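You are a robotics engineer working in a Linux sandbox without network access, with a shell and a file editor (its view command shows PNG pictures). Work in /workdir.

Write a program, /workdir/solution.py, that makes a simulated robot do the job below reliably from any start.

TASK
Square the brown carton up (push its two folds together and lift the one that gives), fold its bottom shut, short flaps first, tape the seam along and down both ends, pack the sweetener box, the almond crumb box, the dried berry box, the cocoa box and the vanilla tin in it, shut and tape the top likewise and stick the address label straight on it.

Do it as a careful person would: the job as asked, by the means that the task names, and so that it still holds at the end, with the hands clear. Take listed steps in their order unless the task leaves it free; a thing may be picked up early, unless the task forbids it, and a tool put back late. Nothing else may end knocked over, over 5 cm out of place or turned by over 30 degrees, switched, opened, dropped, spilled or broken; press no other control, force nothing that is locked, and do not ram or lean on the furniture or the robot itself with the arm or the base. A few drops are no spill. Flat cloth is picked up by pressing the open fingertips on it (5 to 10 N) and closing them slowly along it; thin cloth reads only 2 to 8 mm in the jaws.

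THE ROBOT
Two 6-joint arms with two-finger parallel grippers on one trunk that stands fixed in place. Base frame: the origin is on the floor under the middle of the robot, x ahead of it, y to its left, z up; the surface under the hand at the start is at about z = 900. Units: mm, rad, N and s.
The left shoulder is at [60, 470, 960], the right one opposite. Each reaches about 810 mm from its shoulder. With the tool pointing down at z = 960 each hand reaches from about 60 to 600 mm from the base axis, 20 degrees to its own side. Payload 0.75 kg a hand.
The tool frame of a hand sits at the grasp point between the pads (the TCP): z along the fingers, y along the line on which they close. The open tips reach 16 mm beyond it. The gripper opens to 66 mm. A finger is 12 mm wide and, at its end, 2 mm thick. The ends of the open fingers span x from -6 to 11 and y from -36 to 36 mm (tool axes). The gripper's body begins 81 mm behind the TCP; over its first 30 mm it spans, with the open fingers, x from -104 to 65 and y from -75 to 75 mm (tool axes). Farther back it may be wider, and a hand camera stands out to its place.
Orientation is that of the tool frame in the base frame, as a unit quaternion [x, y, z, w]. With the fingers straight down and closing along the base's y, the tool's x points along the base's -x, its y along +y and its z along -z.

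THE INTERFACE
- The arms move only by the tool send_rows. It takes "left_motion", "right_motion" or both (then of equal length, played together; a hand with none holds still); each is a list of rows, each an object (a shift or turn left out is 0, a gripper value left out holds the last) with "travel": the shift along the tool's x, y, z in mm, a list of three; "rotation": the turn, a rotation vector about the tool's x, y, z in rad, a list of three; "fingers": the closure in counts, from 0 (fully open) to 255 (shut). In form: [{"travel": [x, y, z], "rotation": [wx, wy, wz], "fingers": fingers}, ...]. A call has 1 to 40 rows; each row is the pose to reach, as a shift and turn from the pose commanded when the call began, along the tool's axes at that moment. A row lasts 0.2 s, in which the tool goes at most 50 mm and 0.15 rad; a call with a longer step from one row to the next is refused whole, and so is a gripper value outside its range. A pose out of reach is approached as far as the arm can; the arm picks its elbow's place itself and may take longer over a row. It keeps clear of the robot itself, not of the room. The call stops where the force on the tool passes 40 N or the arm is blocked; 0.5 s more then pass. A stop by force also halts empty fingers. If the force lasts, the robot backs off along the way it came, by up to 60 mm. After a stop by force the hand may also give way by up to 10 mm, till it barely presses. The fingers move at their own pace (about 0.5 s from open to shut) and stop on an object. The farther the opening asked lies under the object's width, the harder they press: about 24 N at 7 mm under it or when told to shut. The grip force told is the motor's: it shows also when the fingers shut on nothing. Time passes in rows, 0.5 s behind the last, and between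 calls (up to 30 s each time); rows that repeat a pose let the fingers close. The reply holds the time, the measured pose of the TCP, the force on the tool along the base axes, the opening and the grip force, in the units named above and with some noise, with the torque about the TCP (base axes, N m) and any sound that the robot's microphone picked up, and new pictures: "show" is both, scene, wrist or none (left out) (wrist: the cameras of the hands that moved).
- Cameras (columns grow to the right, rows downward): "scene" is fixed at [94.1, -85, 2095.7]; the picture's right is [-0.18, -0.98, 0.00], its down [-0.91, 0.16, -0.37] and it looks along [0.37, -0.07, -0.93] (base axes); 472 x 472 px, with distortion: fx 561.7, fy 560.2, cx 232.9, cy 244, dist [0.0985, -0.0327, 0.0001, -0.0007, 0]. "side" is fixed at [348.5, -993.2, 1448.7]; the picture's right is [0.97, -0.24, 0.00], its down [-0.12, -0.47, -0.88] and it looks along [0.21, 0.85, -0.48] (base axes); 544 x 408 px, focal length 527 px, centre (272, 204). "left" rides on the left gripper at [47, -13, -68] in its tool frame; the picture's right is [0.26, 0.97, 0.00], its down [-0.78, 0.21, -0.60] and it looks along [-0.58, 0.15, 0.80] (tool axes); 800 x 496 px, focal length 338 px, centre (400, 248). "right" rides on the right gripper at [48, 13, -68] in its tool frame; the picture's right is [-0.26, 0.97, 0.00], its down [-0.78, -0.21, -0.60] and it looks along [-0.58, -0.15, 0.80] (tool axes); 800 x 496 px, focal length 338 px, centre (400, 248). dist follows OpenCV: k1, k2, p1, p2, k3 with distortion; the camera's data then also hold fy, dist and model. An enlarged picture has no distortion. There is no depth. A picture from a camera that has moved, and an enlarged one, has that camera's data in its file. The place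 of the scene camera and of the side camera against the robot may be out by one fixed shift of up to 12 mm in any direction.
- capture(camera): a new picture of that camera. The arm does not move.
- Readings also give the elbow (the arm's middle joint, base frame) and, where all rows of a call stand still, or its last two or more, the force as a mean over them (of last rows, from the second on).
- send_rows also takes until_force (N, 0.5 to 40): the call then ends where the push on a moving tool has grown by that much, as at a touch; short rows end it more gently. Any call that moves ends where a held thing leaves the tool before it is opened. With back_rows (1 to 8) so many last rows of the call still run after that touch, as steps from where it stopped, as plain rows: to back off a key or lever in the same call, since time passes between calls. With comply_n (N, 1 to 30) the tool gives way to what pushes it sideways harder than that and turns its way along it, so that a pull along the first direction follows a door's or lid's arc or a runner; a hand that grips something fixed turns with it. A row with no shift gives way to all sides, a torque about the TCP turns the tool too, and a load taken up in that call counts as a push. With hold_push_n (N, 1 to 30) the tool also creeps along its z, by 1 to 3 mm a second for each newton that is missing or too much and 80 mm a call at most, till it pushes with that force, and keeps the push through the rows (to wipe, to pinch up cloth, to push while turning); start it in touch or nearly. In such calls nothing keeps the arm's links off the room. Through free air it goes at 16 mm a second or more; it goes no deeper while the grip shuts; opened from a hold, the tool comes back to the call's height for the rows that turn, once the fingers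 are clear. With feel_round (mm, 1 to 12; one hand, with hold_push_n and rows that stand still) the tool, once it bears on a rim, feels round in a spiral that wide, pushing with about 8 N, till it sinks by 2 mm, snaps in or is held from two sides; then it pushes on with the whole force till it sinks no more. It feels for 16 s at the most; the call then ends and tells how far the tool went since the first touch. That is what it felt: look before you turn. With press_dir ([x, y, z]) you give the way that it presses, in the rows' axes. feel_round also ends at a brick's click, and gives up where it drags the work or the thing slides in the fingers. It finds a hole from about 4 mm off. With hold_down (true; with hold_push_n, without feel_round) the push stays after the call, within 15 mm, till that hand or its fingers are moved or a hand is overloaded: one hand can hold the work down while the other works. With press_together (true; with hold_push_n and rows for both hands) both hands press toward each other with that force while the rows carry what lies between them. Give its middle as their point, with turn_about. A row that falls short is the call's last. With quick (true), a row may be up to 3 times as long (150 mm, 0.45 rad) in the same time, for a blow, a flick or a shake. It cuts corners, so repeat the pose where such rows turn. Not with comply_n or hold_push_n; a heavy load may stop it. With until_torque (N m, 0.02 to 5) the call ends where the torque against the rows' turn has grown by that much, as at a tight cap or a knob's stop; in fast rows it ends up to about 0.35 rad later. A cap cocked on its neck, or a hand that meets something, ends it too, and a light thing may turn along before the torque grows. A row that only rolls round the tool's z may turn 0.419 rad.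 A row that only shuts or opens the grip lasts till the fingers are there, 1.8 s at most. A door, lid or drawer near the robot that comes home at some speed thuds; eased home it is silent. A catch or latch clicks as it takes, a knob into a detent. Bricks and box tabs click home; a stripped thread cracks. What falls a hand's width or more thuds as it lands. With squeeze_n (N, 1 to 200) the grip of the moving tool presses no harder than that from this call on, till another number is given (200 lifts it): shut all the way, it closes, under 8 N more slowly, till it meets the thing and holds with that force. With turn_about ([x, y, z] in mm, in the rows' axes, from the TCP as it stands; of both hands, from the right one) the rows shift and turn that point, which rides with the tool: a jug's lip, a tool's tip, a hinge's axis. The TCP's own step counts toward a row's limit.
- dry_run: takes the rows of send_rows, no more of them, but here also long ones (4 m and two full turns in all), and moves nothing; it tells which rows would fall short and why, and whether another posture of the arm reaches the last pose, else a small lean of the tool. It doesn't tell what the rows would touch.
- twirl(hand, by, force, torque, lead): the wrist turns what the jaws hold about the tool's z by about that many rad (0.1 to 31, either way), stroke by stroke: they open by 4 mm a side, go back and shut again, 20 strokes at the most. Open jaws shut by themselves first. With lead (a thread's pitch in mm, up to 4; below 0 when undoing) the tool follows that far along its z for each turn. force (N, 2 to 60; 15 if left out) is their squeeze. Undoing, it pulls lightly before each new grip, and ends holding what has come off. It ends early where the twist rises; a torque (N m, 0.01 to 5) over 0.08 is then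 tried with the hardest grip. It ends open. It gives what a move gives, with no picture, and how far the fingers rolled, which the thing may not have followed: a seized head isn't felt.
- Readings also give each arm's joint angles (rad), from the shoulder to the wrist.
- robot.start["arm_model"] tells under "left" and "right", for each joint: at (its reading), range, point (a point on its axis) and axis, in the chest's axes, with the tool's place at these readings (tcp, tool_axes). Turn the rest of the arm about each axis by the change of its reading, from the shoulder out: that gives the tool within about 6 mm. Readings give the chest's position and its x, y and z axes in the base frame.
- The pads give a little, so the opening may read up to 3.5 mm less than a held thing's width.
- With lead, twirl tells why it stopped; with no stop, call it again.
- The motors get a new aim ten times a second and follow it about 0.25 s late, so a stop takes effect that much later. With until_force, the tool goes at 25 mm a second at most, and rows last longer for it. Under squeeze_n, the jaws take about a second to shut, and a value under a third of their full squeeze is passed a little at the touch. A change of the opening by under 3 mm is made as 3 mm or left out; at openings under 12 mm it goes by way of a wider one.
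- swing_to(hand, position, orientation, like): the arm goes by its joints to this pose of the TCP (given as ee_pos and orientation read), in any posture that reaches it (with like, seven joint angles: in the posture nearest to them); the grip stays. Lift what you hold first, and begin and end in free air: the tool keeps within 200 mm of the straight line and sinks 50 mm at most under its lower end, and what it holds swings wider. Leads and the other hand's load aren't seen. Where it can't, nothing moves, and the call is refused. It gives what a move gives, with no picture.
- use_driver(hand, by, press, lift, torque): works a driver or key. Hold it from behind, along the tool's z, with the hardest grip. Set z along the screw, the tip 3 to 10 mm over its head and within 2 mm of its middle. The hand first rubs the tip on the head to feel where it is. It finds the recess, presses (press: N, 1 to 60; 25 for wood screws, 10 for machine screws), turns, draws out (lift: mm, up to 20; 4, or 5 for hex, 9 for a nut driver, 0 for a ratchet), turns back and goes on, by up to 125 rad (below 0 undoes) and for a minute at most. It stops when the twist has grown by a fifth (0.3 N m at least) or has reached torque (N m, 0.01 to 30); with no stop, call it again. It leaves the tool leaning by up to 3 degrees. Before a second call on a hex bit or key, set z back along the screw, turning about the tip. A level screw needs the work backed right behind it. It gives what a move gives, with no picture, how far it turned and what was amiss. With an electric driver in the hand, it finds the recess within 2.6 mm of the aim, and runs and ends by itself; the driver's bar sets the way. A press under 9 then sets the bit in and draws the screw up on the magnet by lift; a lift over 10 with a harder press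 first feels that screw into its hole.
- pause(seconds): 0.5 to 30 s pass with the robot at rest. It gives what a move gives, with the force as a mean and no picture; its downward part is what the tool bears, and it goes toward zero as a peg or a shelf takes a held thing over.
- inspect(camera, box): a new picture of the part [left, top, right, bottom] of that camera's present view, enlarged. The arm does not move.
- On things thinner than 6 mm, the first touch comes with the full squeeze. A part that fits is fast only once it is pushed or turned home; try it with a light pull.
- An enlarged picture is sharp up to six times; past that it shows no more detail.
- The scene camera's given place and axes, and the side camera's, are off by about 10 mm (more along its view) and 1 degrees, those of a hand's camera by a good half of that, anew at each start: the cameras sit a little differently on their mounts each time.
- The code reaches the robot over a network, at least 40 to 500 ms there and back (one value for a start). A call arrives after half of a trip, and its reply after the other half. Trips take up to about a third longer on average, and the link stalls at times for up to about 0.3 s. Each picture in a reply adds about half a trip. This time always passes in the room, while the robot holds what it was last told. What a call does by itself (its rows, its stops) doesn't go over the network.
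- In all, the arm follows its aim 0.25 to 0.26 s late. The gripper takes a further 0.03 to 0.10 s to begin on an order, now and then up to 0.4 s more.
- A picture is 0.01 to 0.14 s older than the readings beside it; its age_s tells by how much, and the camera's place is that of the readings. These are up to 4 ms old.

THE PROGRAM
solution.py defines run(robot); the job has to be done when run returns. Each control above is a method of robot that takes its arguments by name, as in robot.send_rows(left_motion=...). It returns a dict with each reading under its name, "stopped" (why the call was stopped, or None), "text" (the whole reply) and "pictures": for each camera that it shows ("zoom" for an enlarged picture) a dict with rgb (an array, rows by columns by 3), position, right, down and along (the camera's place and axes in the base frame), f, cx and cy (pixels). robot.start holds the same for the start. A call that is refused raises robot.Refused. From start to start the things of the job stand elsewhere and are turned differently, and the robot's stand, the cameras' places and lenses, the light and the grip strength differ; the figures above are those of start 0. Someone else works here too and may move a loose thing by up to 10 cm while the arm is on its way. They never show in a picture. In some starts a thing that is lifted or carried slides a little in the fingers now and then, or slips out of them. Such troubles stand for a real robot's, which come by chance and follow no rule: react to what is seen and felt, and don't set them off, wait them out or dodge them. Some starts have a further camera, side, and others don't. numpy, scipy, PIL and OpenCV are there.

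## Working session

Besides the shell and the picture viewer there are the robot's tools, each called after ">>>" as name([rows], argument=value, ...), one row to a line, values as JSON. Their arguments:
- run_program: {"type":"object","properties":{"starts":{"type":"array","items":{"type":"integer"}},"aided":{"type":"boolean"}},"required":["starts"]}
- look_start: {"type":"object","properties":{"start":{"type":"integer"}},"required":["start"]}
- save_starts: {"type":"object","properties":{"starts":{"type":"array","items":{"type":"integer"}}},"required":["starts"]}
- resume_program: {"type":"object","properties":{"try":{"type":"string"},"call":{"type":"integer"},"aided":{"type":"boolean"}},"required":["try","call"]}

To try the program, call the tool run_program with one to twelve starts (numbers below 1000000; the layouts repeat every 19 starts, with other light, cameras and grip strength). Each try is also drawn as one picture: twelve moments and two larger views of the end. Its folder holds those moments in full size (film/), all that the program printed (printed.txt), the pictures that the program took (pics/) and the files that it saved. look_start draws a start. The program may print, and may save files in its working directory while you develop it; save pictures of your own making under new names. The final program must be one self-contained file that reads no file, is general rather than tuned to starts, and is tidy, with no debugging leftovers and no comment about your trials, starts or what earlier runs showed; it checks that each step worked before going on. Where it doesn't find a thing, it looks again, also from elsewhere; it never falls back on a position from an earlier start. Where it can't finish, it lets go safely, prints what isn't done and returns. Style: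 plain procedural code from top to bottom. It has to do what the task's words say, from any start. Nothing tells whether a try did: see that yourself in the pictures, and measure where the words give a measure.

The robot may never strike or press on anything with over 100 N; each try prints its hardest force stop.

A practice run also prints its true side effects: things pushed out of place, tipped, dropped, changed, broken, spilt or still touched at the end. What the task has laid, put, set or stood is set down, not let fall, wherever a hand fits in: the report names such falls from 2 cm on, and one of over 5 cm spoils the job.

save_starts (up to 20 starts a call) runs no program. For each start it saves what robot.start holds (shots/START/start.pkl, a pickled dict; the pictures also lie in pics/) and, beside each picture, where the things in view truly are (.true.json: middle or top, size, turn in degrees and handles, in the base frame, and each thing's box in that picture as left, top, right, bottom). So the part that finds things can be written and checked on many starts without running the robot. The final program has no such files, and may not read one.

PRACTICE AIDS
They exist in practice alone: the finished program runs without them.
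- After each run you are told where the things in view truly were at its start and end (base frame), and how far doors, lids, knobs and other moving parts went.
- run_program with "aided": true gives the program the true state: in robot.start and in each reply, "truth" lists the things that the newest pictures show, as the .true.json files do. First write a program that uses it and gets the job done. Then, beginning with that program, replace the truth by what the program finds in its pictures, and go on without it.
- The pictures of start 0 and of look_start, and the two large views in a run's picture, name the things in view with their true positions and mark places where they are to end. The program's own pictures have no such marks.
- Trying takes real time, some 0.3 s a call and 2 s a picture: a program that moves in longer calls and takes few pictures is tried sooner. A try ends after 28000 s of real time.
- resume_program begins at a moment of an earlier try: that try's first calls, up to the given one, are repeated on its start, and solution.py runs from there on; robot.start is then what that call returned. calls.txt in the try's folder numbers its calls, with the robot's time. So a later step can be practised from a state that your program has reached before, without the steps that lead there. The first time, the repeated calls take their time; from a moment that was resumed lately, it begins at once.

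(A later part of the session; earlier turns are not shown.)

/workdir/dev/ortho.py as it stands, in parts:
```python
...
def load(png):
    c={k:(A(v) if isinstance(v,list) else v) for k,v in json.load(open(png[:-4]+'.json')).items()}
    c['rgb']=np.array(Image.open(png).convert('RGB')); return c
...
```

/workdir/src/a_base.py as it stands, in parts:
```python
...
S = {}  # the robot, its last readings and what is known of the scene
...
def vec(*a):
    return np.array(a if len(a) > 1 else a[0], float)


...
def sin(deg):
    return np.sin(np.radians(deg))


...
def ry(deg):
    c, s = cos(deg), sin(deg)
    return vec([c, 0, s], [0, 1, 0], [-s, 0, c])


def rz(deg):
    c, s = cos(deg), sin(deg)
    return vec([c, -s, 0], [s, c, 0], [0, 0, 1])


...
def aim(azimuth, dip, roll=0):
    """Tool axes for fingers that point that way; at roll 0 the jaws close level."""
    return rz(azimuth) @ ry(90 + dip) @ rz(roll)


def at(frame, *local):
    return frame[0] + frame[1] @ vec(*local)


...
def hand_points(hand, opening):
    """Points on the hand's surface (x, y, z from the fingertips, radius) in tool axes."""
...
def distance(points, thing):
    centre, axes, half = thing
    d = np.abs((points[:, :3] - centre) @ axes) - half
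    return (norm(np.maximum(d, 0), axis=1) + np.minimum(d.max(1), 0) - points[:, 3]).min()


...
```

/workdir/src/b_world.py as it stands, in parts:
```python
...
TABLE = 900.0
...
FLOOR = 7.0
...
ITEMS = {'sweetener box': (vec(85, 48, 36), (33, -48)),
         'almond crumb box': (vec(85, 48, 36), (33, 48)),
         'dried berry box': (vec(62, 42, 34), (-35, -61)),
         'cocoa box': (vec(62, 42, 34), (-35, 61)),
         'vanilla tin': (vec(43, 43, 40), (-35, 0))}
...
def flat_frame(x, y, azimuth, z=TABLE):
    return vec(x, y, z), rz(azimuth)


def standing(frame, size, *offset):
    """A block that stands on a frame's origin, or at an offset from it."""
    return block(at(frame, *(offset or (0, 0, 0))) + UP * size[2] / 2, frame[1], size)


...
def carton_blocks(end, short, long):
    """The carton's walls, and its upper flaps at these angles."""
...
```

```bash
cd /workdir; cat dev/truth.py dev/devlib.py dev/r1.py dev/mk.py dev/dry.py
```

```text
# ---- perception by the true state (development)
def T(name): return S['truth'].get(name) or S['truth'].get('brown carton '+name)
def dev_fresh():
    if not S.get('dry'): wait(0.5)
def dev_noise(f,mm=2.0,deg=1.0):
    g=np.random.default_rng(S['calls']); return f[0]+vec(*g.normal(0,mm,2),0),rz(g.normal(0,deg))@f[1]
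def dev_item(name):
    t=T(name); return flat_frame(*t['centre'][:2],wrap(t['yaw']+90,180),t['centre'][2]-ITEMS[name][0][2]/2)
def survey():
    park('left','right')
    if not T('red tape gun') and not S.get('dry'):
        swing(right=(vec(380,-600,1100),aim(0,70))); note(S['robot'].capture(camera='right')); park('right')
    for n in ITEMS: S[n]=dev_item(n)
    s=S['sweetener box']; S['board']=(at(s,-90,45,-14),s[1])
    S['edge']=330 if s[0][0]>590 else 280; S['label']=see_label(); S['gun']=see_gun()
def see_label():
    t=T('address label'); return flat_frame(*t['centre'][:2],t['yaw']+90,TABLE+LABEL_HEIGHT)
def see_gun():
    t=T('red tape gun'); return flat_frame(*t['centre'][:2],t['yaw'],TABLE+GUN_HEIGHT)
def see_item(name):
    if S.get('dry'): return S[name]
    return dev_noise(dev_item(name))
def see_flat(expected=None):
    if S.get('dry') and expected: return expected
    t=T('brown carton'); f=flat_frame(*t['centre'][:2],t['yaw']+90)
    return dev_noise((at(f,0,105,0),f[1]))
def see_carton(end,*_):
    if S.get('dry'): return S['carton']
    f,b,l=[vec(T(n)['centre'])*[1,1,0] for n in('brown carton','back wall','left wall')]
    o=(f+b)/2; a=wrap(heading(l-o)-90,180); a2=wrap(heading(b-f),180)
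    print('    carton',o[:2],'psi %.1f shear %.1f'%(a,wrap(a2-a,180)))
    return dev_noise(flat_frame(*o[:2],a))
# ---- development aids
import pickle
from PIL import Image
np.set_printoptions(precision=1, suppress=True, linewidth=200)
def dev_note(r):
    S['now']={t['name']:t for t in r.get('truth',[])} if 'truth' in r else S.get('now',{})
    S.setdefault('truth',{}).update(S['now'])
    if r.get('stopped'): print('  STOP',S['calls'],r['stopped'])
    if r.get('heard'): print('  HEARD',S['calls'],r['heard'])
    if 'short' in r.get('text','').split('truth')[0]: print('  SHORT',S['calls'],[l for l in r['text'].split('\n') if 'short' in l][:2])
def dev_reach(h,p,R,q,q0):
    global Q_LOW,Q_HIGH
    a,b=Q_LOW,Q_HIGH; Q_LOW,Q_HIGH=a-9,b+9; print('  REACH',h,p,R[:,2]*100,round(stretch(h,p,R)),'from',q0,'to',inverse(h,p,within_reach(h,p,R))); Q_LOW,Q_HIGH=a,b
def dev_path(paths): pass
def ckpt(name):
    st={k:v for k,v in S.items() if k not in('robot','read')}
    pickle.dump(st,open(f'ck_{name}.pkl','wb')); print('CKPT',name,S['calls'],'t',S['read'].get('t'))
def rep(h,tag=''):
    e=np.degrees(rotvec(where(h)[1]@goal(h)[1].T))
    print(S['calls'],tag,h[0],where(h)[0].round(),'lag',lag(h),'rot %.1f'%norm(e),'F',vec(S['read'][h+'_wrist_force']).astype(int),'w',width(h))
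def cart(tag=''):
    o=['']
    for n,t in S.get('now',{}).items():
        if n=='brown carton': o[0]=f"C{vec(t['centre']).astype(int)} y{t['yaw']:.0f} t{t['tilt']}"
        elif n.startswith('brown carton') and 'now' in t and abs(t['now'])>=1.5:
            w=n.split(); o.append(w[2][0].upper()+w[3][0]+f"={t['now']:.0f}")
    print('   ',S['calls'],tag,' '.join(o[:1]+sorted(o[1:])))
def tell(word,tag=''):
    for n,t in S.get('now',{}).items():
        if word in n: print('   ',tag,n,t['centre'],t.get('yaw'),t.get('tilt'),t.get('handles',''))
def snap(cam,P=None,rad=200,name='s'):
    if S.get('dry') or cam not in S['dcams'] and P is not None: return
    if P is None: p=note(S['robot'].capture(camera=cam))['pictures'][cam]
    else:
        c=S['dcams'][cam]; d=P-vec(c['position']); z=d@vec(c['along']); h,w=c['shape']
        u=vec(c['cx']+c['f']*(d@vec(c['right']))/z,c['cy']+c['f']*(d@vec(c['down']))/z); s=min(h/2,rad*c['f']/z); sx=s*w/h
        u=np.clip(u,[sx,s],[w-sx,h-s])
        p=note(S['robot'].inspect(camera=cam,box=[int(max(0,u[0]-sx)),int(max(0,u[1]-s)),int(min(w,u[0]+sx)),int(min(h,u[1]+s))]))['pictures']['zoom']
    Image.fromarray(p['rgb']).save(name+'.png')
def dev_begin(robot):
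    S.update(robot=robot,read=dict(robot.start),heard=[],calls=0)
    if STATES: S.update(min(STATES,key=lambda st: norm(forward('right',st['right']['q'])[0]-where('right')[0])+norm(forward('left',st['left']['q'])[0]-where('left')[0])+sum(norm(vec(t['centre'])-vec(st['truth'][t['name']]['centre'])) for t in robot.start.get('truth',[]) if t['name'] in st['truth'] and 'centre' in t)))
    else:
        S['dcams']={k:{**{a:b for a,b in c.items() if a!='rgb'},'shape':c['rgb'].shape[:2]} for k,c in robot.start['pictures'].items() if k in('scene','side')}
        for h in SHOULDER: restart_arm(h)
    for h in SHOULDER: S[h].setdefault('lever',np.zeros(3)); S[h]['goal']=in_full(S[h]['goal'],S[h]['goal'])
    dev_note(robot.start)
import builtins
def dev_quiet():
    "prints go to log.txt; only CKPT/FAILED/STOP lines to stdout"
    if S.get('dry'): return
    f=open('log.txt','w')
    def p(*a,**k):
        builtins.print(*a,file=f,flush=True)
        if str(a[0]).strip().startswith(('FAILED','STOP','!')): builtins.print(*a)
    globals()['print']=p
def run(robot):
    dev_begin(robot); dev_quiet()
    try:
        survey(); plan_places()
        f=pinch_upper_layer(); S['flat']=f; ckpt('pinch'); push_folds_together(f); ckpt('open'); crease_corners(); ckpt('crease'); stand_bottom_up(); bring_to_bench('bottom'); ckpt('stand')
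        fold_short_flaps('bottom'); ckpt('short')
        fold_long_flaps('bottom',0); ckpt('long')
    except Failed as e:
        if S.get('dry'): raise
        print('FAILED',e)
#!/usr/bin/env python3
"mk.py [run:ckpt ...] runner.py -> solution.py (src/a_base, vision given by $V, steps, devlib, runner)"
import sys,os,pickle,base64,zlib,glob
a=sys.argv[1:]; sts=[]
while ':' in a[0]:
    run,ck=a.pop(0).split(':'); d=sorted(glob.glob(f'/workdir/runs/{run}')+glob.glob(f'/workdir/runs/{run}_*'))[0]
    st=pickle.load(open(f'{d}/ck_{ck}.pkl','rb')); print(d.split('/')[-1],'call',st['calls']); sts.append(st)
pre='import pickle,base64,zlib\nSTATES=pickle.loads(zlib.decompress(base64.b64decode(%r)))\n'%base64.b64encode(zlib.compress(pickle.dumps(sts))).decode()
fs=['src/a_base.py','src/b_world.py']+os.environ.get('V','dev/truth.py').split()+sorted(f[9:] for f in glob.glob('/workdir/src/[d-y]_*.py'))+['dev/devlib.py']+['dev/'+f for f in a]
open('/workdir/solution.py','w').write(pre+''.join(open('/workdir/'+f).read()+'\n' for f in fs))
"dry.py [starts]: runs ../solution.py against a kinematic stand-in; reports reach and clearance"
import sys,os,io,json,glob,pickle,contextlib,traceback,numpy as np
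from scipy.spatial.transform import Rotation as Rot
src=open('/workdir/solution.py').read(); code=compile(src,'solution.py','exec'); L=src.split('\n')
os.makedirs('/tmp/dry',exist_ok=True); os.chdir('/tmp/dry')
V='-v' in sys.argv; starts=[int(a) for a in sys.argv[1:] if a!='-v'] or [0,1,2,3,4,5,6,7,8,9,10,11,12,14,15]
def segd(a,b,c,d):
    P=a+(b-a)*np.linspace(0,1,12)[:,None]; Q=c+(d-c)*np.linspace(0,1,12)[:,None]
    return np.linalg.norm(P[:,None]-Q[None],axis=2).min()
for s in starts:
    G={}; exec(code,G); S=G['S']
    st=pickle.load(open(f'/workdir/shots/{s}/start.pkl','rb')); tr={}
    for f in glob.glob(f'/workdir/shots/{s}/pics/*.true.json'):
        t=json.load(open(f))
        for x in (t if isinstance(t,list) else t['things']): tr[x['name']]=x
    c=tr['sweetener box']['centre']
    tr.setdefault('red tape gun',{'name':'red tape gun','centre':[c[0]-92,c[1]-646,929],'yaw':0})
    st['truth']=list(tr.values()); clock=[0]
    class R:
        start=st
        class Refused(Exception): pass
        def rd(s):
            r={'text':'','stopped':None,'truth':[],'t':clock[0]}
            for h in('left','right'):
                p,Rm,w=S[h]['goal']; r[h+'_ee_pos']=p-Rm[:,2]*16; r[h+'_orientation']=Rot.from_matrix(Rm).as_quat(); r[h+'_joint angles']=np.insert(S[h]['q'],2,0); r[h+'_grip_width']=w
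            return r
        def send_rows(s,**k): clock[0]+=.9+.2*len(next(iter(k.values()))); return s.rd()
        def pause(s,seconds): clock[0]+=seconds; return s.rd()
    worst={}
    def stepname():
        names=[f.name for f in traceback.extract_stack() if f.filename=='solution.py' and f.name not in('play','move','swing','jaws','settle','park','run','<lambda>')]
        return names[-1] if names else 'run'
    def pts(h,p,Rm,w):
        P=G['hand_points'](h,w); P[:,:3]=p+P[:,:3]@Rm.T; q=G['inverse'](h,p,Rm)
        if q is not None:
            _,_,e,wr=G['forward'](h,q); P=np.vstack([P,[[*(wr+(e-wr)*t),38] for t in np.linspace(.1,1,8)]])
        return P
    def dev_path(paths):
        if 'gun' not in S: return
        nm=stepname(); n=len(next(iter(paths.values())))
        def put(k,d):
            if d<worst.get((nm,k),999): worst[nm,k]=d
        for i in sorted({*range(0,n,2),n-1}):
            P={}
            for h in('left','right'):
                p,Rm,w=paths[h][i] if h in paths else S[h]['goal']; R2=G['within_reach'](h,p,Rm); P[h]=pts(h,p,R2,w)
                if h in paths: put(h[0]+'lean',-np.degrees(np.linalg.norm(G['rotvec'](Rm.T@R2)))*10+30)
            put('arms',(np.linalg.norm(P['left'][:,None,:3]-P['right'][None,:,:3],axis=2)-P['left'][:,None,3]-P['right'][None,:,3]).min())
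            obs=dict(zip(['table','back','board','feeder','gun','sweet','almond','berry','cocoa','tin'],G['surroundings']()))
            for h in paths:
                for k,o in obs.items(): put(h[0]+k,G['distance'](P[h][np.r_[12:72,84:len(P[h])]],o))
    G['dev_path']=dev_path
    G['holds']=lambda *a: True
    for f in('rep','cart','tell','snap','ckpt'): G[f]=lambda *a,**k: None
    def low(hand,most,step=7):
        G['move'](**{hand:G['shifted'](hand,-G['UP']*most*.4)}); return G['goal'](hand)[0][2]
    G['lower_until_stopped']=low
    if 'dry_patch' in G: G['dry_patch'](G)
    S['dry']=True; out=io.StringIO(); msg='ok'
    try:
        with contextlib.redirect_stdout(out): G['run'](R())
    except Exception as e:
        tb=[f for f in traceback.extract_tb(e.__traceback__) if f.filename=='solution.py' and f.name not in('play','move','commands','<dictcomp>','run')]
        msg='FAIL '+repr(e)[:150]+''.join('\n     '+f.name+': '+L[f.lineno-1].strip()[:110] for f in tb[-2:])+''.join('\n   '+l for l in out.getvalue().split('\n') if 'REACH' in l)
    if V: print(out.getvalue())
    print(s,f"{S['calls']} calls {clock[0]:.0f}s",msg,' '.join(f'{a[:14]}/{b}={d:.0f}' if 'lean' not in b else f'{a[:14]}/{b}={(30-d)/10:.0f}' for (a,b),d in worst.items() if d<(4 if 'table' in b else 10) and 'lean' not in b or 'lean' in b and d<-40))
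```

View /workdir/start0/pics/000_scene.png

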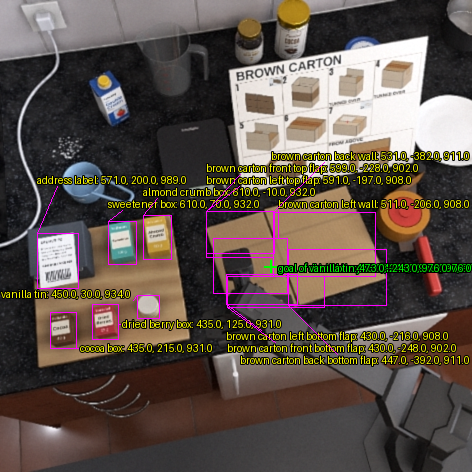

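View /workdir/start0/pics/000_side.png

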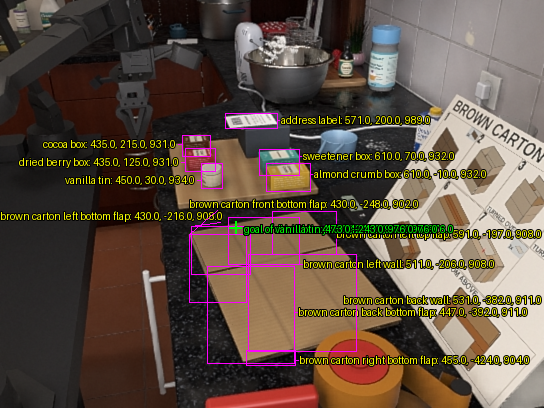

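```bash
cd /workdir; ls runs | tail -25 | tr '\n' ' '; ls runs/049*; for f in e17 e18 e19 e20 e21 e22 e23; do echo "## $f"; cat dev/$f.py; done | cut -c1-220
```

```text
049_start16 050_start16 051_start16 052_start16 053_start0 053_start1 053_start6 053_start7 054_start0 054_start1 054_start7 055_start0 055_start1 055_start6 056_start14 056_start16 056_start18 057_start15 058_start0 058_start1 058_start15 058_start7 059_start15 060_start15 061_start0 calls.txt
ck_back.pkl
film
film.png
pics
printed.txt
s0.png
s1.png
solution.py
## e17
def run(robot):
    init(robot,STATE)
    P,K=kframe(); H=1070; psi=21
    move(left=by('left',0,0,60)); move(left=(A(330,250,1200),None)); cart('free')
    for l,dz in ((0,10),(20,12),(40,14),(60,16),(80,16)):
        move(right=gpose(P(0,l,H+dz),0,psi),v=5,keep=True); rep('right',l)
    cart(); gun(); ckpt('end')
    zoom('side',P(0,0,H),150,'s0')
    move(right=gpose(P(0,80,H+50),0,psi),v=5,keep=True); rep('right'); cart(); gun()
    zoom('side',P(0,50,H),120,'s1')
    for le in (20,40,55,70):
        move(right=gpose(P(0,80,H+50),le,psi),v=10,keep=True); rep('right',le); cart()
    zoom('side',P(0,50,H),120,'s2')
## e18
def run(robot):
    init(robot,STATE)
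    P,K=kframe(); H=1070; psi=21
    move(right=gpose(P(0,80,H+25),0,psi),v=8); move(right=gpose(P(0,30,H+25),0,psi),v=8)
    for l,dz in ((30,8),(50,8),(70,8),(90,8),(100,8)):
        move(right=gpose(P(0,l,H+dz),0,psi),v=5,keep=True); rep('right',l)
    ckpt('edge'); zoom('side',P(0,60,H),100,'s0')
    for l,dz,le in ((100,8,20),(100,8,35),(115,10,35),(125,8,35),(125,0,35),(125,-8,35)):
        move(right=gpose(P(0,l,H+dz),le,psi),v=6,keep=True); rep('right',(l,dz,le))
    zoom('side',P(0,60,H),100,'s1')
    for dz in (30,70,120,170):
        move(right=gpose(P(0,125,H+dz),35,psi),v=15,keep=True); rep('right',dz); cart()
    zoom('side',P(0,60,H+60),150,'s2')
## e19
LOG=[]
def log(h):
    r=S['r']; LOG.append((h,ik(h,*S['cmd'][h],joints(h)),joints(h),A(r[h+'_wrist_force']),A(r[h+'_wrist_torque']),S['dir'][h].copy(),S['n']))
def run(robot):
    init(robot,STATE)
    P,K=kframe(); H=1070; psi=21
    for l,dz,le in ((100,10,35),(125,8,35),(125,-8,35),(125,50,35),(0,60,0),(-150,60,0)):
        move(right=gpose(P(0,l,H+dz),le,psi),v=15,keep=True); log('right')
    RL=K@tilt(-90,37,0)
    move(left=tip(P(0,85,H+55),RL),fingers={'left':0},v=25); settle('left')
    move(left=tip(P(0,85,H-5),RL),v=8); log('left')
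    for k in range(4): move(left=by('left',0,0,-10),keep=True); rep('left'); log('left')
    move(right=gpose(P(0,-135,H-70),0,psi),v=15); settle('right'); cart(); ckpt('wall')
    for l in (-115,-108,-101,-94,-87,-80):
        r=move(right=gpose(P(0,l,H-70),0,psi),v=4,keep=True); rep('right',l); log('right'); log('left'); cart()
        if r.get('heard'): break
    zoom('side',P(0,-100,H-30),100,'s0')
    for z in (-60,-50,-40,-30,-20,-10):
        move(right=gpose(P(0,l,H+z),0,psi),v=4,keep=True); rep('right',z); log('right')
    cart(); zoom('side',P(0,-100,H-30),100,'s1')
    pickle.dump(LOG,open('log.pkl','wb'))
## e20
def run(robot):
    init(robot,STATE)
    P,K=kframe(); H=1070; psi=21
    move(right=gpose(P(0,-135,H-35),40,psi),v=15); settle('right'); gun()
    for l in (-115,-108,-101,-94,-87,-80):
        r=move(right=gpose(P(0,l,H-35),40,psi),v=4,keep=True); rep('right',l); cart()
        if r.get('heard'): break
    zoom('side',P(0,-100,H-30),100,'s0')
    for z in (-25,-15,-5):
        move(right=gpose(P(0,l,H+z),40,psi),v=4,keep=True); rep('right',z)
    cart(); zoom('side',P(0,-100,H-30),100,'s1')
    move(right=gpose(P(0,-150,H+10),40,psi),v=15)
    move(left=by('left',0,0,80)); move(left=(P(0,300,H+60),None)); shot('left','s2')
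## e21
def jac(h,q):
    p,R=fk(h,q)[:2]; J=np.zeros((6,6))
    for i in range(6):
        d=np.zeros(6); d[i]=1e-5; p2,R2=fk(h,q+d)[:2]; J[:,i]=np.r_[(p2-p)/1000,logr(R2@R.T)]/1e-5
    return J
def tau(h): r=S['r']; print('      tau',h[0],jac(h,joints(h)).T@np.r_[r[h+'_wrist_force'],r[h+'_wrist_torque']])
def run(robot):
    init(robot,STATE)
    P,K=kframe(); H=1070; psi=21
    move(left=by('left',0,0,70)); RL=K@tilt(-90,25,0)
    move(left=[tip(P(0,140,H+20),RL),tip(P(0,125,H-25),RL)],v=15); settle('left'); move(left=tip(P(0,107,H-25),RL),v=5); rep('left')
    move(right=gpose(P(0,-135,H-25),25,psi),v=15); settle('right'); gun(); ckpt('back')
    for l in (-110,-100,-90,-80,-70,-60,-50):
        r=move(right=gpose(P(0,l,H-25),25,psi),left=by('left',K@A(0,-2,0)),v=4,keep=True); rep('right',l); tau('right'); cart()
        if r.get('heard'): break
    rep('left'); gun(); zoom('side',P(0,-100,H-30),100,'s0')
    for z in (-15,-5):
        move(right=gpose(P(0,l,H+z),25,psi),v=4,keep=True); rep('right',z)
    cart(); zoom('side',P(0,-100,H-30),100,'s1')
## e22
def lab(tag=''):
    for t in S['r'].get('truth',[]):
        if t['name']=='address label': print('   ',tag,'label',{k:v for k,v in t.items() if k not in('name','box')})
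def run(robot):
    init(robot,STATE)
    P,K=kframe(); H=1070; psi=21
    move(left=by('left',0,0,100),right=gpose(P(0,-220,H-20),0,psi))
    L=A(T('address label')['centre']); R=tilt(0,25,90); e=L+A(-57+15,0,0)
    swing('left',*tip(e+A(-60,0,50),R)); grip('left',150); settle('left'); shot('left','s0')
    move(left=tip(e+A(-30,0,14),R),v=10); settle('left');move(left=tip(e,R),v=6); settle('left'); shot('left','s1'); ckpt('at')
    grip('left',255); rep('left'); lab(); zoom('side',e,90,'s2')
    move(left=by('left',-50,0,5),v=5); rep('left'); lab(); zoom('side',e,110,'s3')
    move(left=by('left',-50,0,60),v=10); rep('left'); lab(); zoom('side',e+A(-50,0,40),130,'s4'); shot('left','s5'); ckpt('got')
## e23
def lab(tag=''):
    for t in S['r'].get('truth',[]):
        if t['name']=='address label': print('   ',tag,'label',{k:v for k,v in t.items() if k not in('name','box','size')})
def run(robot):
    init(robot,STATE)
    P,K=kframe(); H=1071; R=K@tilt(-90,22,90)
    move(left=by('left',0,0,120),v=25); move(left=tip(P(0,70,H+80),K@tilt(-90,15,90)),v=25); settle('left'); lab(); ckpt('over')
    move(left=tip(P(0,52,H+50),K@tilt(-90,15,90)),v=8); lab(); move(left=[tip(P(0,60,H+25),R),tip(P(0,65,H+4),R)],v=5); rep('left'); lab(); zoom('side',P(0,20,H),110,'s0')
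    move(left=by('left',0,0,5),fingers={'left':215}); rep('left'); lab(); zoom('side',P(0,20,H),110,'s1')
    move(left=by('left',K@A(0,35,0)),v=4); rep('left'); lab(); zoom('side',P(0,20,H),110,'s2')
    move(left=by('left',K@A(0,40,30)),v=10); lab(); cart(); zoom('side',P(0,20,H),110,'s3'); ckpt('laid')
```

```bash
cd /workdir; sed -i "s/p,Rm,w=S\[h\]\['goal'\];/p,Rm,w=S[h]['goal'][:3];/; s/p,Rm,w=paths\[h\]\[i\] if h in paths else S\[h\]\['goal'\];/p,Rm,w=G['in_full'](paths[h][i],S[h]['goal'])[:3] if h in paths else S[h]['goal'][:3];/" dev/dry.py; python3 dev/mk.py r1.py; time python3 dev/dry.py; python3 - <<'E'
import json,glob
for f in glob.glob('/workdir/shots/6/pics/*side*.true.json')+glob.glob('/workdir/shots/6/pics/*scene*.true.json'):
    t=json.load(open(f))
    for x in (t if isinstance(t,list) else t['things']):
        if any(k in x['name'] for k in('gun','tin','label','sweet')): print(x)
E
grep -h -i "gun" runs/04[2-9]*/printed.txt | cut -c1-250 | head -12
```

```text
0 76 calls 243s ok pinch_upper_la/rtable=1 pinch_upper_la/ltable=-37 push_folds_tog/ltable=1 squeeze_short_/rlean=10
1 63 calls 209s ok pinch_upper_la/arms=10 pinch_upper_la/ltable=-38 pinch_upper_la/lboard=-6 pinch_upper_la/rtable=1 push_folds_tog/llean=9 push_folds_tog/ltable=1
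2 69 calls 222s ok pinch_upper_la/rtable=1 pinch_upper_la/ltable=-38 pinch_upper_la/lboard=-6 push_folds_tog/llean=9 push_folds_tog/ltable=1
3 76 calls 244s ok pinch_upper_la/rtable=1 pinch_upper_la/ltable=-37 push_folds_tog/ltable=1 squeeze_short_/rlean=10
4 70 calls 228s ok pinch_upper_la/ltable=-37 pinch_upper_la/rtable=1 push_folds_tog/ltable=1 squeeze_short_/rlean=10
5 69 calls 223s ok pinch_upper_la/rtable=1 pinch_upper_la/ltable=-37 pinch_upper_la/lboard=-7 push_folds_tog/llean=9 push_folds_tog/ltable=1
6 70 calls 225s ok pinch_upper_la/rtable=1 pinch_upper_la/ltable=-37 push_folds_tog/ltable=2
7 81 calls 256s ok touch_down/rtable=1 pinch_upper_la/rtable=1 pinch_upper_la/ltable=-38 pinch_upper_la/lboard=-6 push_folds_tog/llean=9 push_folds_tog/ltable=1
8 75 calls 239s ok touch_down/rtable=1 pinch_upper_la/rtable=1 pinch_upper_la/ltable=-38 pinch_upper_la/lboard=-6 pinch_upper_la/ltin=1 push_folds_tog/llean=8 push_folds_tog/ltable=1
9 75 calls 239s ok touch_down/rtable=1 pinch_upper_la/rtable=1 pinch_upper_la/ltable=-38 pinch_upper_la/lboard=-6 push_folds_tog/llean=9 push_folds_tog/ltable=1
10 64 calls 210s ok pinch_upper_la/ltable=-36 pinch_upper_la/rtable=1 push_folds_tog/ltable=2
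11 70 calls 224s ok pinch_upper_la/rtable=1 pinch_upper_la/ltable=-37 push_folds_tog/ltable=2
12 70 calls 224s ok pinch_upper_la/rtable=0 pinch_upper_la/ltable=-37 push_folds_tog/ltable=2
14 64 calls 210s ok pinch_upper_la/ltable=-37 pinch_upper_la/rtable=1 push_folds_tog/ltable=2
15 69 calls 222s ok pinch_upper_la/rtable=1 pinch_upper_la/ltable=-38 pinch_upper_la/lboard=-6 push_folds_tog/llean=9 push_folds_tog/ltable=1
{'name': 'sweetener box', 'centre': [560.0, 220.0, 932.0], 'size': [48.0, 85.0, 36.0], 'yaw': -90.0, 'tilt': 0, 'foot_top_z': [914.0, 950.0], 'box': [148, 207, 192, 234]}
{'name': 'vanilla tin', 'centre': [400.0, 180.0, 934.0], 'size': [43.0, 43.0, 40.0], 'yaw': -90.0, 'tilt': 0, 'foot_top_z': [914.0, 954.0], 'box': [103, 226, 127, 252]}
{'name': 'address label', 'centre': [521.0, 350.0, 989.0], 'size': [76.0, 114.0, 0.0], 'yaw': -90.0, 'tilt': 0, 'foot_top_z': [988.0, 990.0], 'box': [92, 183, 153, 196]}
{'name': 'red tape gun', 'centre': [467.0, -423.0, 929.0], 'size': [307.0, 125.0, 58.0], 'yaw': 0.0, 'tilt': 0, 'foot_top_z': [900.0, 958.0], 'handles': [[373.0, -440.0, 929.0]], 'box': [328, 283, 493, 390]}
{'name': 'label feeder', 'centre': [547.0, 350.0, 951.0], 'size': [120.0, 118.0, 75.0], 'yaw': -90.0, 'tilt': 0, 'foot_top_z': [914.0, 989.0], 'box': [99, 181, 169, 227]}
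{'name': 'sweetener box', 'centre': [560.0, 220.0, 932.0], 'size': [48.0, 85.0, 36.0], 'yaw': -90.0, 'tilt': 0, 'foot_top_z': [914.0, 950.0], 'box': [124, 156, 162, 196]}
{'name': 'vanilla tin', 'centre': [400.0, 180.0, 934.0], 'size': [43.0, 43.0, 40.0], 'yaw': -90.0, 'tilt': 0, 'foot_top_z': [914.0, 954.0], 'box': [109, 222, 131, 245]}
{'name': 'address label', 'centre': [521.0, 350.0, 989.0], 'size': [76.0, 114.0, 0.0], 'yaw': -90.0, 'tilt': 0, 'foot_top_z': [988.0, 990.0], 'box': [59, 128, 111, 178]}
{'name': 'red tape gun', 'centre': [467.0, -423.0, 929.0], 'size': [307.0, 125.0, 58.0], 'yaw': 0.0, 'tilt': 0, 'foot_top_z': [900.0, 958.0], 'handles': [[373.0, -440.0, 929.0]], 'box': [337, 281, 424, 406]}
{'name': 'label feeder', 'centre': [547.0, 350.0, 951.0], 'size': [120.0, 118.0, 75.0], 'yaw': -90.0, 'tilt': 0, 'foot_top_z': [914.0, 989.0], 'box': [57, 118, 131, 186]}
    gripped gun [489.0, -559.0, 929.0] -1.0 0 [[395.0, -575.0, 929.0]]
    lifted gun [489.0, -559.0, 929.0] -1.0 0 [[395.0, -575.0, 929.0]]
    gripped gun [473.0, -552.0, 929.0] 0.0 0 [[380.0, -570.0, 929.0]]
    lifted gun [470.0, -545.0, 1081.0] 4.0 7 [[378.0, -569.0, 1092.0]]
    up gun [467.0, -457.0, 1182.0] 11.0 93 [[455.0, -443.0, 1275.0]]
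     gun [445.0, -407.0, 1166.0] 5.0 94 [[430.0, -392.0, 1258.0]]
     gun [436.0, -388.0, 1165.0] -13.0 94 [[421.0, -370.0, 1257.0]]
     gun [424.0, -356.0, 1237.0] -6.0 93 [[411.0, -339.0, 1330.0]]
     gun [420.0, -356.0, 1226.0] 5.0 96 [[404.0, -341.0, 1319.0]]
     gun [404.0, -303.0, 1227.0] 2.0 95 [[388.0, -288.0, 1319.0]]
     gun [376.0, -211.0, 1227.0] -12.0 93 [[362.0, -194.0, 1320.0]]
     gun [375.0, -210.0, 1260.0] -14.0 93 [[361.0, -193.0, 1352.0]]
real	0m29.269s
user	0m22.524s
sys	0m1.204s
```

```bash
cd /workdir; grep -n "def gpose" -A14 runs/049_start16/solution.py | cut -c1-200; grep -n "def gun" -A8 runs/049_start16/solution.py | cut -c1-200; cat dev/e13.py dev/e14.py dev/e15.py dev/e16.py | cut -c1-200; cat runs/049_start16/printed.txt | cut -c1-200 | head -50
```

```text
250:def gpose(roller,lean,az=0):
251-    X=Rz(az)@A(0,np.sin(np.radians(lean)),-np.cos(np.radians(lean))); G=frame(Rz(az)@A(-1,0,0),x=X)
252-    R=G@S['rel'][1].T
253-    return A(roller)-R@S['rel'][0],R
254-def takegun(e,tx,tz):
255-    c,G=gframe(); R=G@tilt(0,e,180); P=c+G@A(tx,-18.6,tz)
256-    grip('right',0); swing('right',*tip(P+UP*130,R))
257-    move(right=tip(P+UP*50,R),v=30); settle('right'); move(right=tip(P,R),v=12); rep('right')
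258-    grip('right',255); rep('right'); gun('gripped')
259-    p,R=meas('right'); S['rel']=(R.T@(c+G@A(141.5,-50.4,0)-p),R.T@G)
260-def kframe():
261-    "standing carton: P(n,l,z) and K"
262-    o,s,n=upframe(); K=np.column_stack([n,-s,UP])
263-    print('    K',o[:2],round(np.degrees(np.arctan2(n[1],n[0])),1))
264-    return (lambda *a: o+K@A(*a)),K
212:def gunobs(c,yaw):
213-    R=Rz(yaw); c=A(c[0],c[1],929)
214-    return {'roll':(c+R@A(37,9,0),R,A(54,29)),'handle':(c+R@A(-90,-18,-5),R,A(64,11,23)),'guntip':(c+R@A(120,-40,0),R,A(34,24,29))}
215-def world():
216-    o={}
217-    for n in ['sweetener box','almond crumb box','dried berry box','cocoa box','vanilla tin']:
218-        t=T(n); o[n.split()[0]]=(A(t['centre']),Rz(t['yaw']),A(t['size'])/2)
219-    s=S.setdefault('S0',A(T('sweetener box')['centre'])*[1,1,0])
220-    o['board']=(s+A(-90,45,907),np.eye(3),A(150,160,7)); o['feeder']=(s+A(-13,130,951),np.eye(3),A(62,60,38))
--
246:def gun(tag=''):
247-    for t in S['r'].get('truth',[]):
248-        if 'gun' in t['name']: print('   ',tag,'gun',t['centre'],t['yaw'],t['tilt'],t['handles'])
249-        elif 'tape' in t['name']: print('   ',tag,t)
250-def gpose(roller,lean,az=0):
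251-    X=Rz(az)@A(0,np.sin(np.radians(lean)),-np.cos(np.radians(lean))); G=frame(Rz(az)@A(-1,0,0),x=X)
252-    R=G@S['rel'][1].T
253-    return A(roller)-R@S['rel'][0],R
254-def takegun(e,tx,tz):
def run(robot):
    init(robot,STATE)
    fold('right',1066,135,more=155)
    ckpt('r')
    fold('left',1066,140)
    ckpt('l'); P,K=kframe()
    zoom('side',P(0,0,1080),200,'s1')
def run(robot):
    init(robot,STATE)
    shift((385,-222,20),1070); ckpt('moved')
    longflaps(1070); ckpt('long'); kframe()
def run(robot):
    init(robot,STATE)
    P,K=kframe(); H=1070; psi=20
    move(right=by('right',0,0,40)); move(right=(A(380,-420,1210),None),left=by('left',-20,40,30))
    S['truth']['red tape gun']={'centre':[470,-550,929],'yaw':0}
    takegun(45,-42,-21)
    move(right=by('right',0,0,170),v=20); gun('lifted')
    swing('right',*gpose(P(0,-190,H-20),0,psi)); gun('up')
    RL=K@tilt(-90,37,0)
    move(left=tip(P(0,85,H+55),RL),fingers={'left':0},v=20); settle('left')
    move(left=tip(P(0,85,H-5),RL),v=8); move(left=by('left',0,0,-20),keep=True); rep('left'); cart('held')
    move(right=gpose(P(0,-135,H-45),0,psi),v=15); settle('right'); gun(); ckpt('ready')
    zoom('side',P(0,-100,H),150,'s0')
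    move(right=gpose(P(0,-102,H-45),0,psi),v=4,keep=True,hold=5); rep('right'); cart(); gun()
    zoom('side',P(0,-100,H),90,'s1')
    move(right=gpose(P(0,-102,H-5),0,psi),v=5,keep=True); rep('right'); cart(); ckpt('up')
    zoom('side',P(0,-100,H),90,'s2')
def run(robot):
    init(robot,STATE)
    P,K=kframe(); H=1070; psi=20
    move(right=gpose(P(0,-100,H+30),0,psi),v=8); move(right=gpose(P(0,-80,H+30),0,psi),v=8); settle('right'); rep('right'); cart(); gun()
    r=move(right=gpose(P(0,-80,H+5),0,psi),v=4,keep=True,hold=8); print(r['text'][:1500].split('truth')[0]); rep('right'); cart(); gun()
    zoom('side',P(0,-70,H),90,'s0')
    r=move(right=gpose(P(0,-20,H+5),0,psi),v=5,keep=True); print({k:v for k,v in r.items() if k not in('truth','pictures','text')}); rep('right'); cart(); gun(); ckpt('mid')
    zoom('side',P(0,-50,H),90,'s1')
    shot('left','s2')
    K [ 377.  -235.5] 19.3
227  l p [ 339.1 -120.3 1053.3] e [2.2 0.5 1.5] [-0.4 -0.   0.3] F [-6.  9. -0.] w 65.9
     gun [463.0, -458.0, 1154.0] 106.0 93 [[467.0, -481.0, 1246.0]]
CKPT back 229
230 -110 r p [ 463.4 -449.6 1208.3] e [  2.9 -11.2  -0.7] [-0.8 -0.  -0.8] F [ 9. -8.  2.] w 21.7
      tau r [-3.3  1.8 -1.6 -1.2 -2.4 -0.5]
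     C[ 308 -268 1022] y-67 t90 Bb=90.3 Bw=91.8 Fb=90.2 Ft=1.4 Lb=90.9 Lt=-0.8 Lw=88.2
  SOUND heard rip
231 -100 r p [ 461.9 -444.7 1207.5] e [  4.7 -15.8  -1.5] [-1.3 -0.5 -1.5] F [11. -8.  1.] w 22.0
      tau r [-3.5  2.1 -1.7 -1.5 -2.7 -0.6]
     C[ 309 -270 1023] y-67 t90 Bb=90.2 Bw=91.8 Fb=90.2 Ft=1.4 Lb=90.9 Lt=-0.8 Lw=88.2
231  l p [ 340.  -123.2 1053.2] e [1.8 1.4 1.4] [-0.2  0.1  0.3] F [-8. 15. -2.] w 65.9
     gun [457.0, -444.0, 1152.0] 102.0 94 [[458.0, -460.0, 1245.0]]
233 -15 r p [ 460.6 -442.8 1217.6] e [  3.4 -13.9  -1.4] [-1.4 -0.2 -1.2] F [ -6.  -4. -12.] w 22.3
  SOUND heard rip
234 -5 r p [ 460.  -442.8 1227.7] e [  2.8 -13.9  -1.3] [-1.5 -0.2 -1.2] F [ -7.  -4. -12.] w 22.3
     C[ 309 -271 1022] y-67 t90 Bb=90.2 Bw=91.8 Fb=90.1 Lb=90.9 Lt=-0.8 Lw=88.2
```

```bash
cd /workdir; cat > dev/opt_pack.py <<'E'
import itertools,numpy as np
exec(open('src/a_base.py').read()); exec(open('src/b_world.py').read())
from scipy.optimize import differential_evolution
np.set_printoptions(precision=1,suppress=True)
S['carton']=flat_frame(0,0,0)
names=list(ITEMS)
def dense(w):
    P=hand_points('right',w)
    ex=[(x,s*(w/2+2+.36*b),-b,0) for s in(-1,1) for b in (6,18,30,44,60) for x in(-(6+.34*b),0,6+.34*b)]
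    ex+=[(x,y,z,0) for x in(-22,0,22) for y in(-75,75) for z in(-94,-104,-114,-124)]
    return np.vstack([P,ex])
def ev(name,n,l,dip,lean,off,bite,splay,short,others,detail=False,toward=None):
    size=ITEMS[name][0]; s=toward or (np.sign(l) or 1)
    A=ry(-np.sign(n)*lean)@rz(90*s)
    I=(at(S['carton'],n,l,FLOOR+size[1]/2*sin(abs(lean))),A)
    p=at(I,off,0,size[2]-bite); R=A@aim(0,dip)
    obs=carton_blocks('top',short,-splay); ob2=[standing(flat_frame(a,b,90,TABLE+FLOOR),ITEMS[o][0]) for o,a,b in others]
    P=dense(size[1]+6); P[:,:3]=p+P[:,:3]@R.T
    C=vec([(*at(I,a*size[0]/2,b*size[1]/2,c*size[2]),0) for a in(-1,0,1) for b in(-1,1) for c in(0,1)])
    d=[min(distance(P+[0,0,z,0],o) for z in(0,12,24,40,60,90)) for o in obs+ob2]+[min(distance(C+[0,0,z,0],o) for o in obs+ob2 for z in(0,20,50))]
    return vec(d) if detail else min(d)
if __name__=='__main__':
  for splay in(36,):
    for nm,l,oth in (('sweetener box',-48,[]),('dried berry box',-61,[('sweetener box',33,-48),('almond crumb box',33,48)]),('vanilla tin',0,[('sweetener box',33,-48),('almond crumb box',33,48),('dried berry box',-33,-61),('cocoa box',-33,61)])):
      for dip in (50,60,70,80,88):
        best=max((ev(nm,n,l,dip,lean,0,13,splay,0,oth),n,lean) for n in((20,24,28,32,35) if not oth else(-24,-27,-30,-33,-36)) for lean in(0,4,8,12,16,20))
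        print(splay,nm,dip,best,ev(nm,best[1],l,dip,best[2],0,13,splay,0,oth,True))
E
time python3 dev/opt_pack.py
```

```text
36 sweetener box 50 (np.float64(-2.925115577420655), 35, 8) [-0.6 -1.3 17.6 17.7 34.2 -2.9 50.9 50.9 12.2]
36 sweetener box 60 (np.float64(3.1503125454396184), 35, 16) [ 3.2  4.9  3.4  3.3 41.9 28.9 50.3 23.5 12.9]
36 sweetener box 70 (np.float64(3.49016437676731), 24, 8) [ 4.7  3.5  7.1  7.  52.7 52.4 49.9  3.9 13. ]
36 sweetener box 80 (np.float64(0.48872798694658304), 35, 16) [ 9.1  9.2  3.2  3.4 68.4 65.4 38.6  0.5 12.9]
36 sweetener box 88 (np.float64(4.512047138034857), 20, 4) [ 4.7  4.6 21.4 17.9 81.1 77.3 28.8  4.5 13. ]
36 dried berry box 50 (np.float64(-1.2431173681677017), -36, 12) [11.3 11.5 -1.2 -1.2 47.2  1.7 37.9 37.6 -0.8 10.7 11.5]
36 dried berry box 60 (np.float64(-0.417937801869916), -30, 8) [12.6 12.8  0.1 -0.4 54.9 39.4 37.3 13.3 -0.1 23.8 11.5]
36 dried berry box 70 (np.float64(1.2039013725774637), -36, 12) [11.4 11.4  1.2  1.7 65.4 65.4 36.9  6.3  3.1 32.9 11.5]
36 dried berry box 80 (np.float64(3.3711007473219494), -36, 12) [11.4 11.4  4.1  4.1 79.2 78.4 25.6  8.1  3.4 42.7 11.5]
36 dried berry box 88 (np.float64(5.038214944885594), -36, 12) [12.7 12.4  5.1  5.4 92.4 90.3 15.8  5.5  5.  49.4 11.5]
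36 vanilla tin 50 (np.float64(-28.56092906266745), -24, 20) [  0.7  -1.3  19.7  16.1  98.9  97.6 -13.8 -28.6  -8.9   0.9  16.3  27.6
   1.6]
36 vanilla tin 60 (np.float64(-7.304764480247901), -24, 8) [ 7.2  7.5  6.4 -1.2 98.3 72.1 -6.1 -7.3 -2.   1.5 13.9 24.9  7.1]
36 vanilla tin 70 (np.float64(2.4070767439727794), -36, 12) [11.4 11.5  2.6  2.4 89.4 45.1  7.5  4.4  4.5  6.8 15.5 24.7  8.5]
36 vanilla tin 80 (np.float64(5.095278145619021), -36, 12) [13.6 13.1  5.2  5.2 68.5 20.9 25.6 17.4  5.1  6.7 19.6 24.2  8.5]
36 vanilla tin 88 (np.float64(3.541896614099172), -33, 12) [15.  12.5 10.  10.5 52.9  3.5 40.4 29.3  3.8  3.7 22.6 23.5  8.5]
real	0m1.519s
user	0m1.544s
sys	0m0.083s
```

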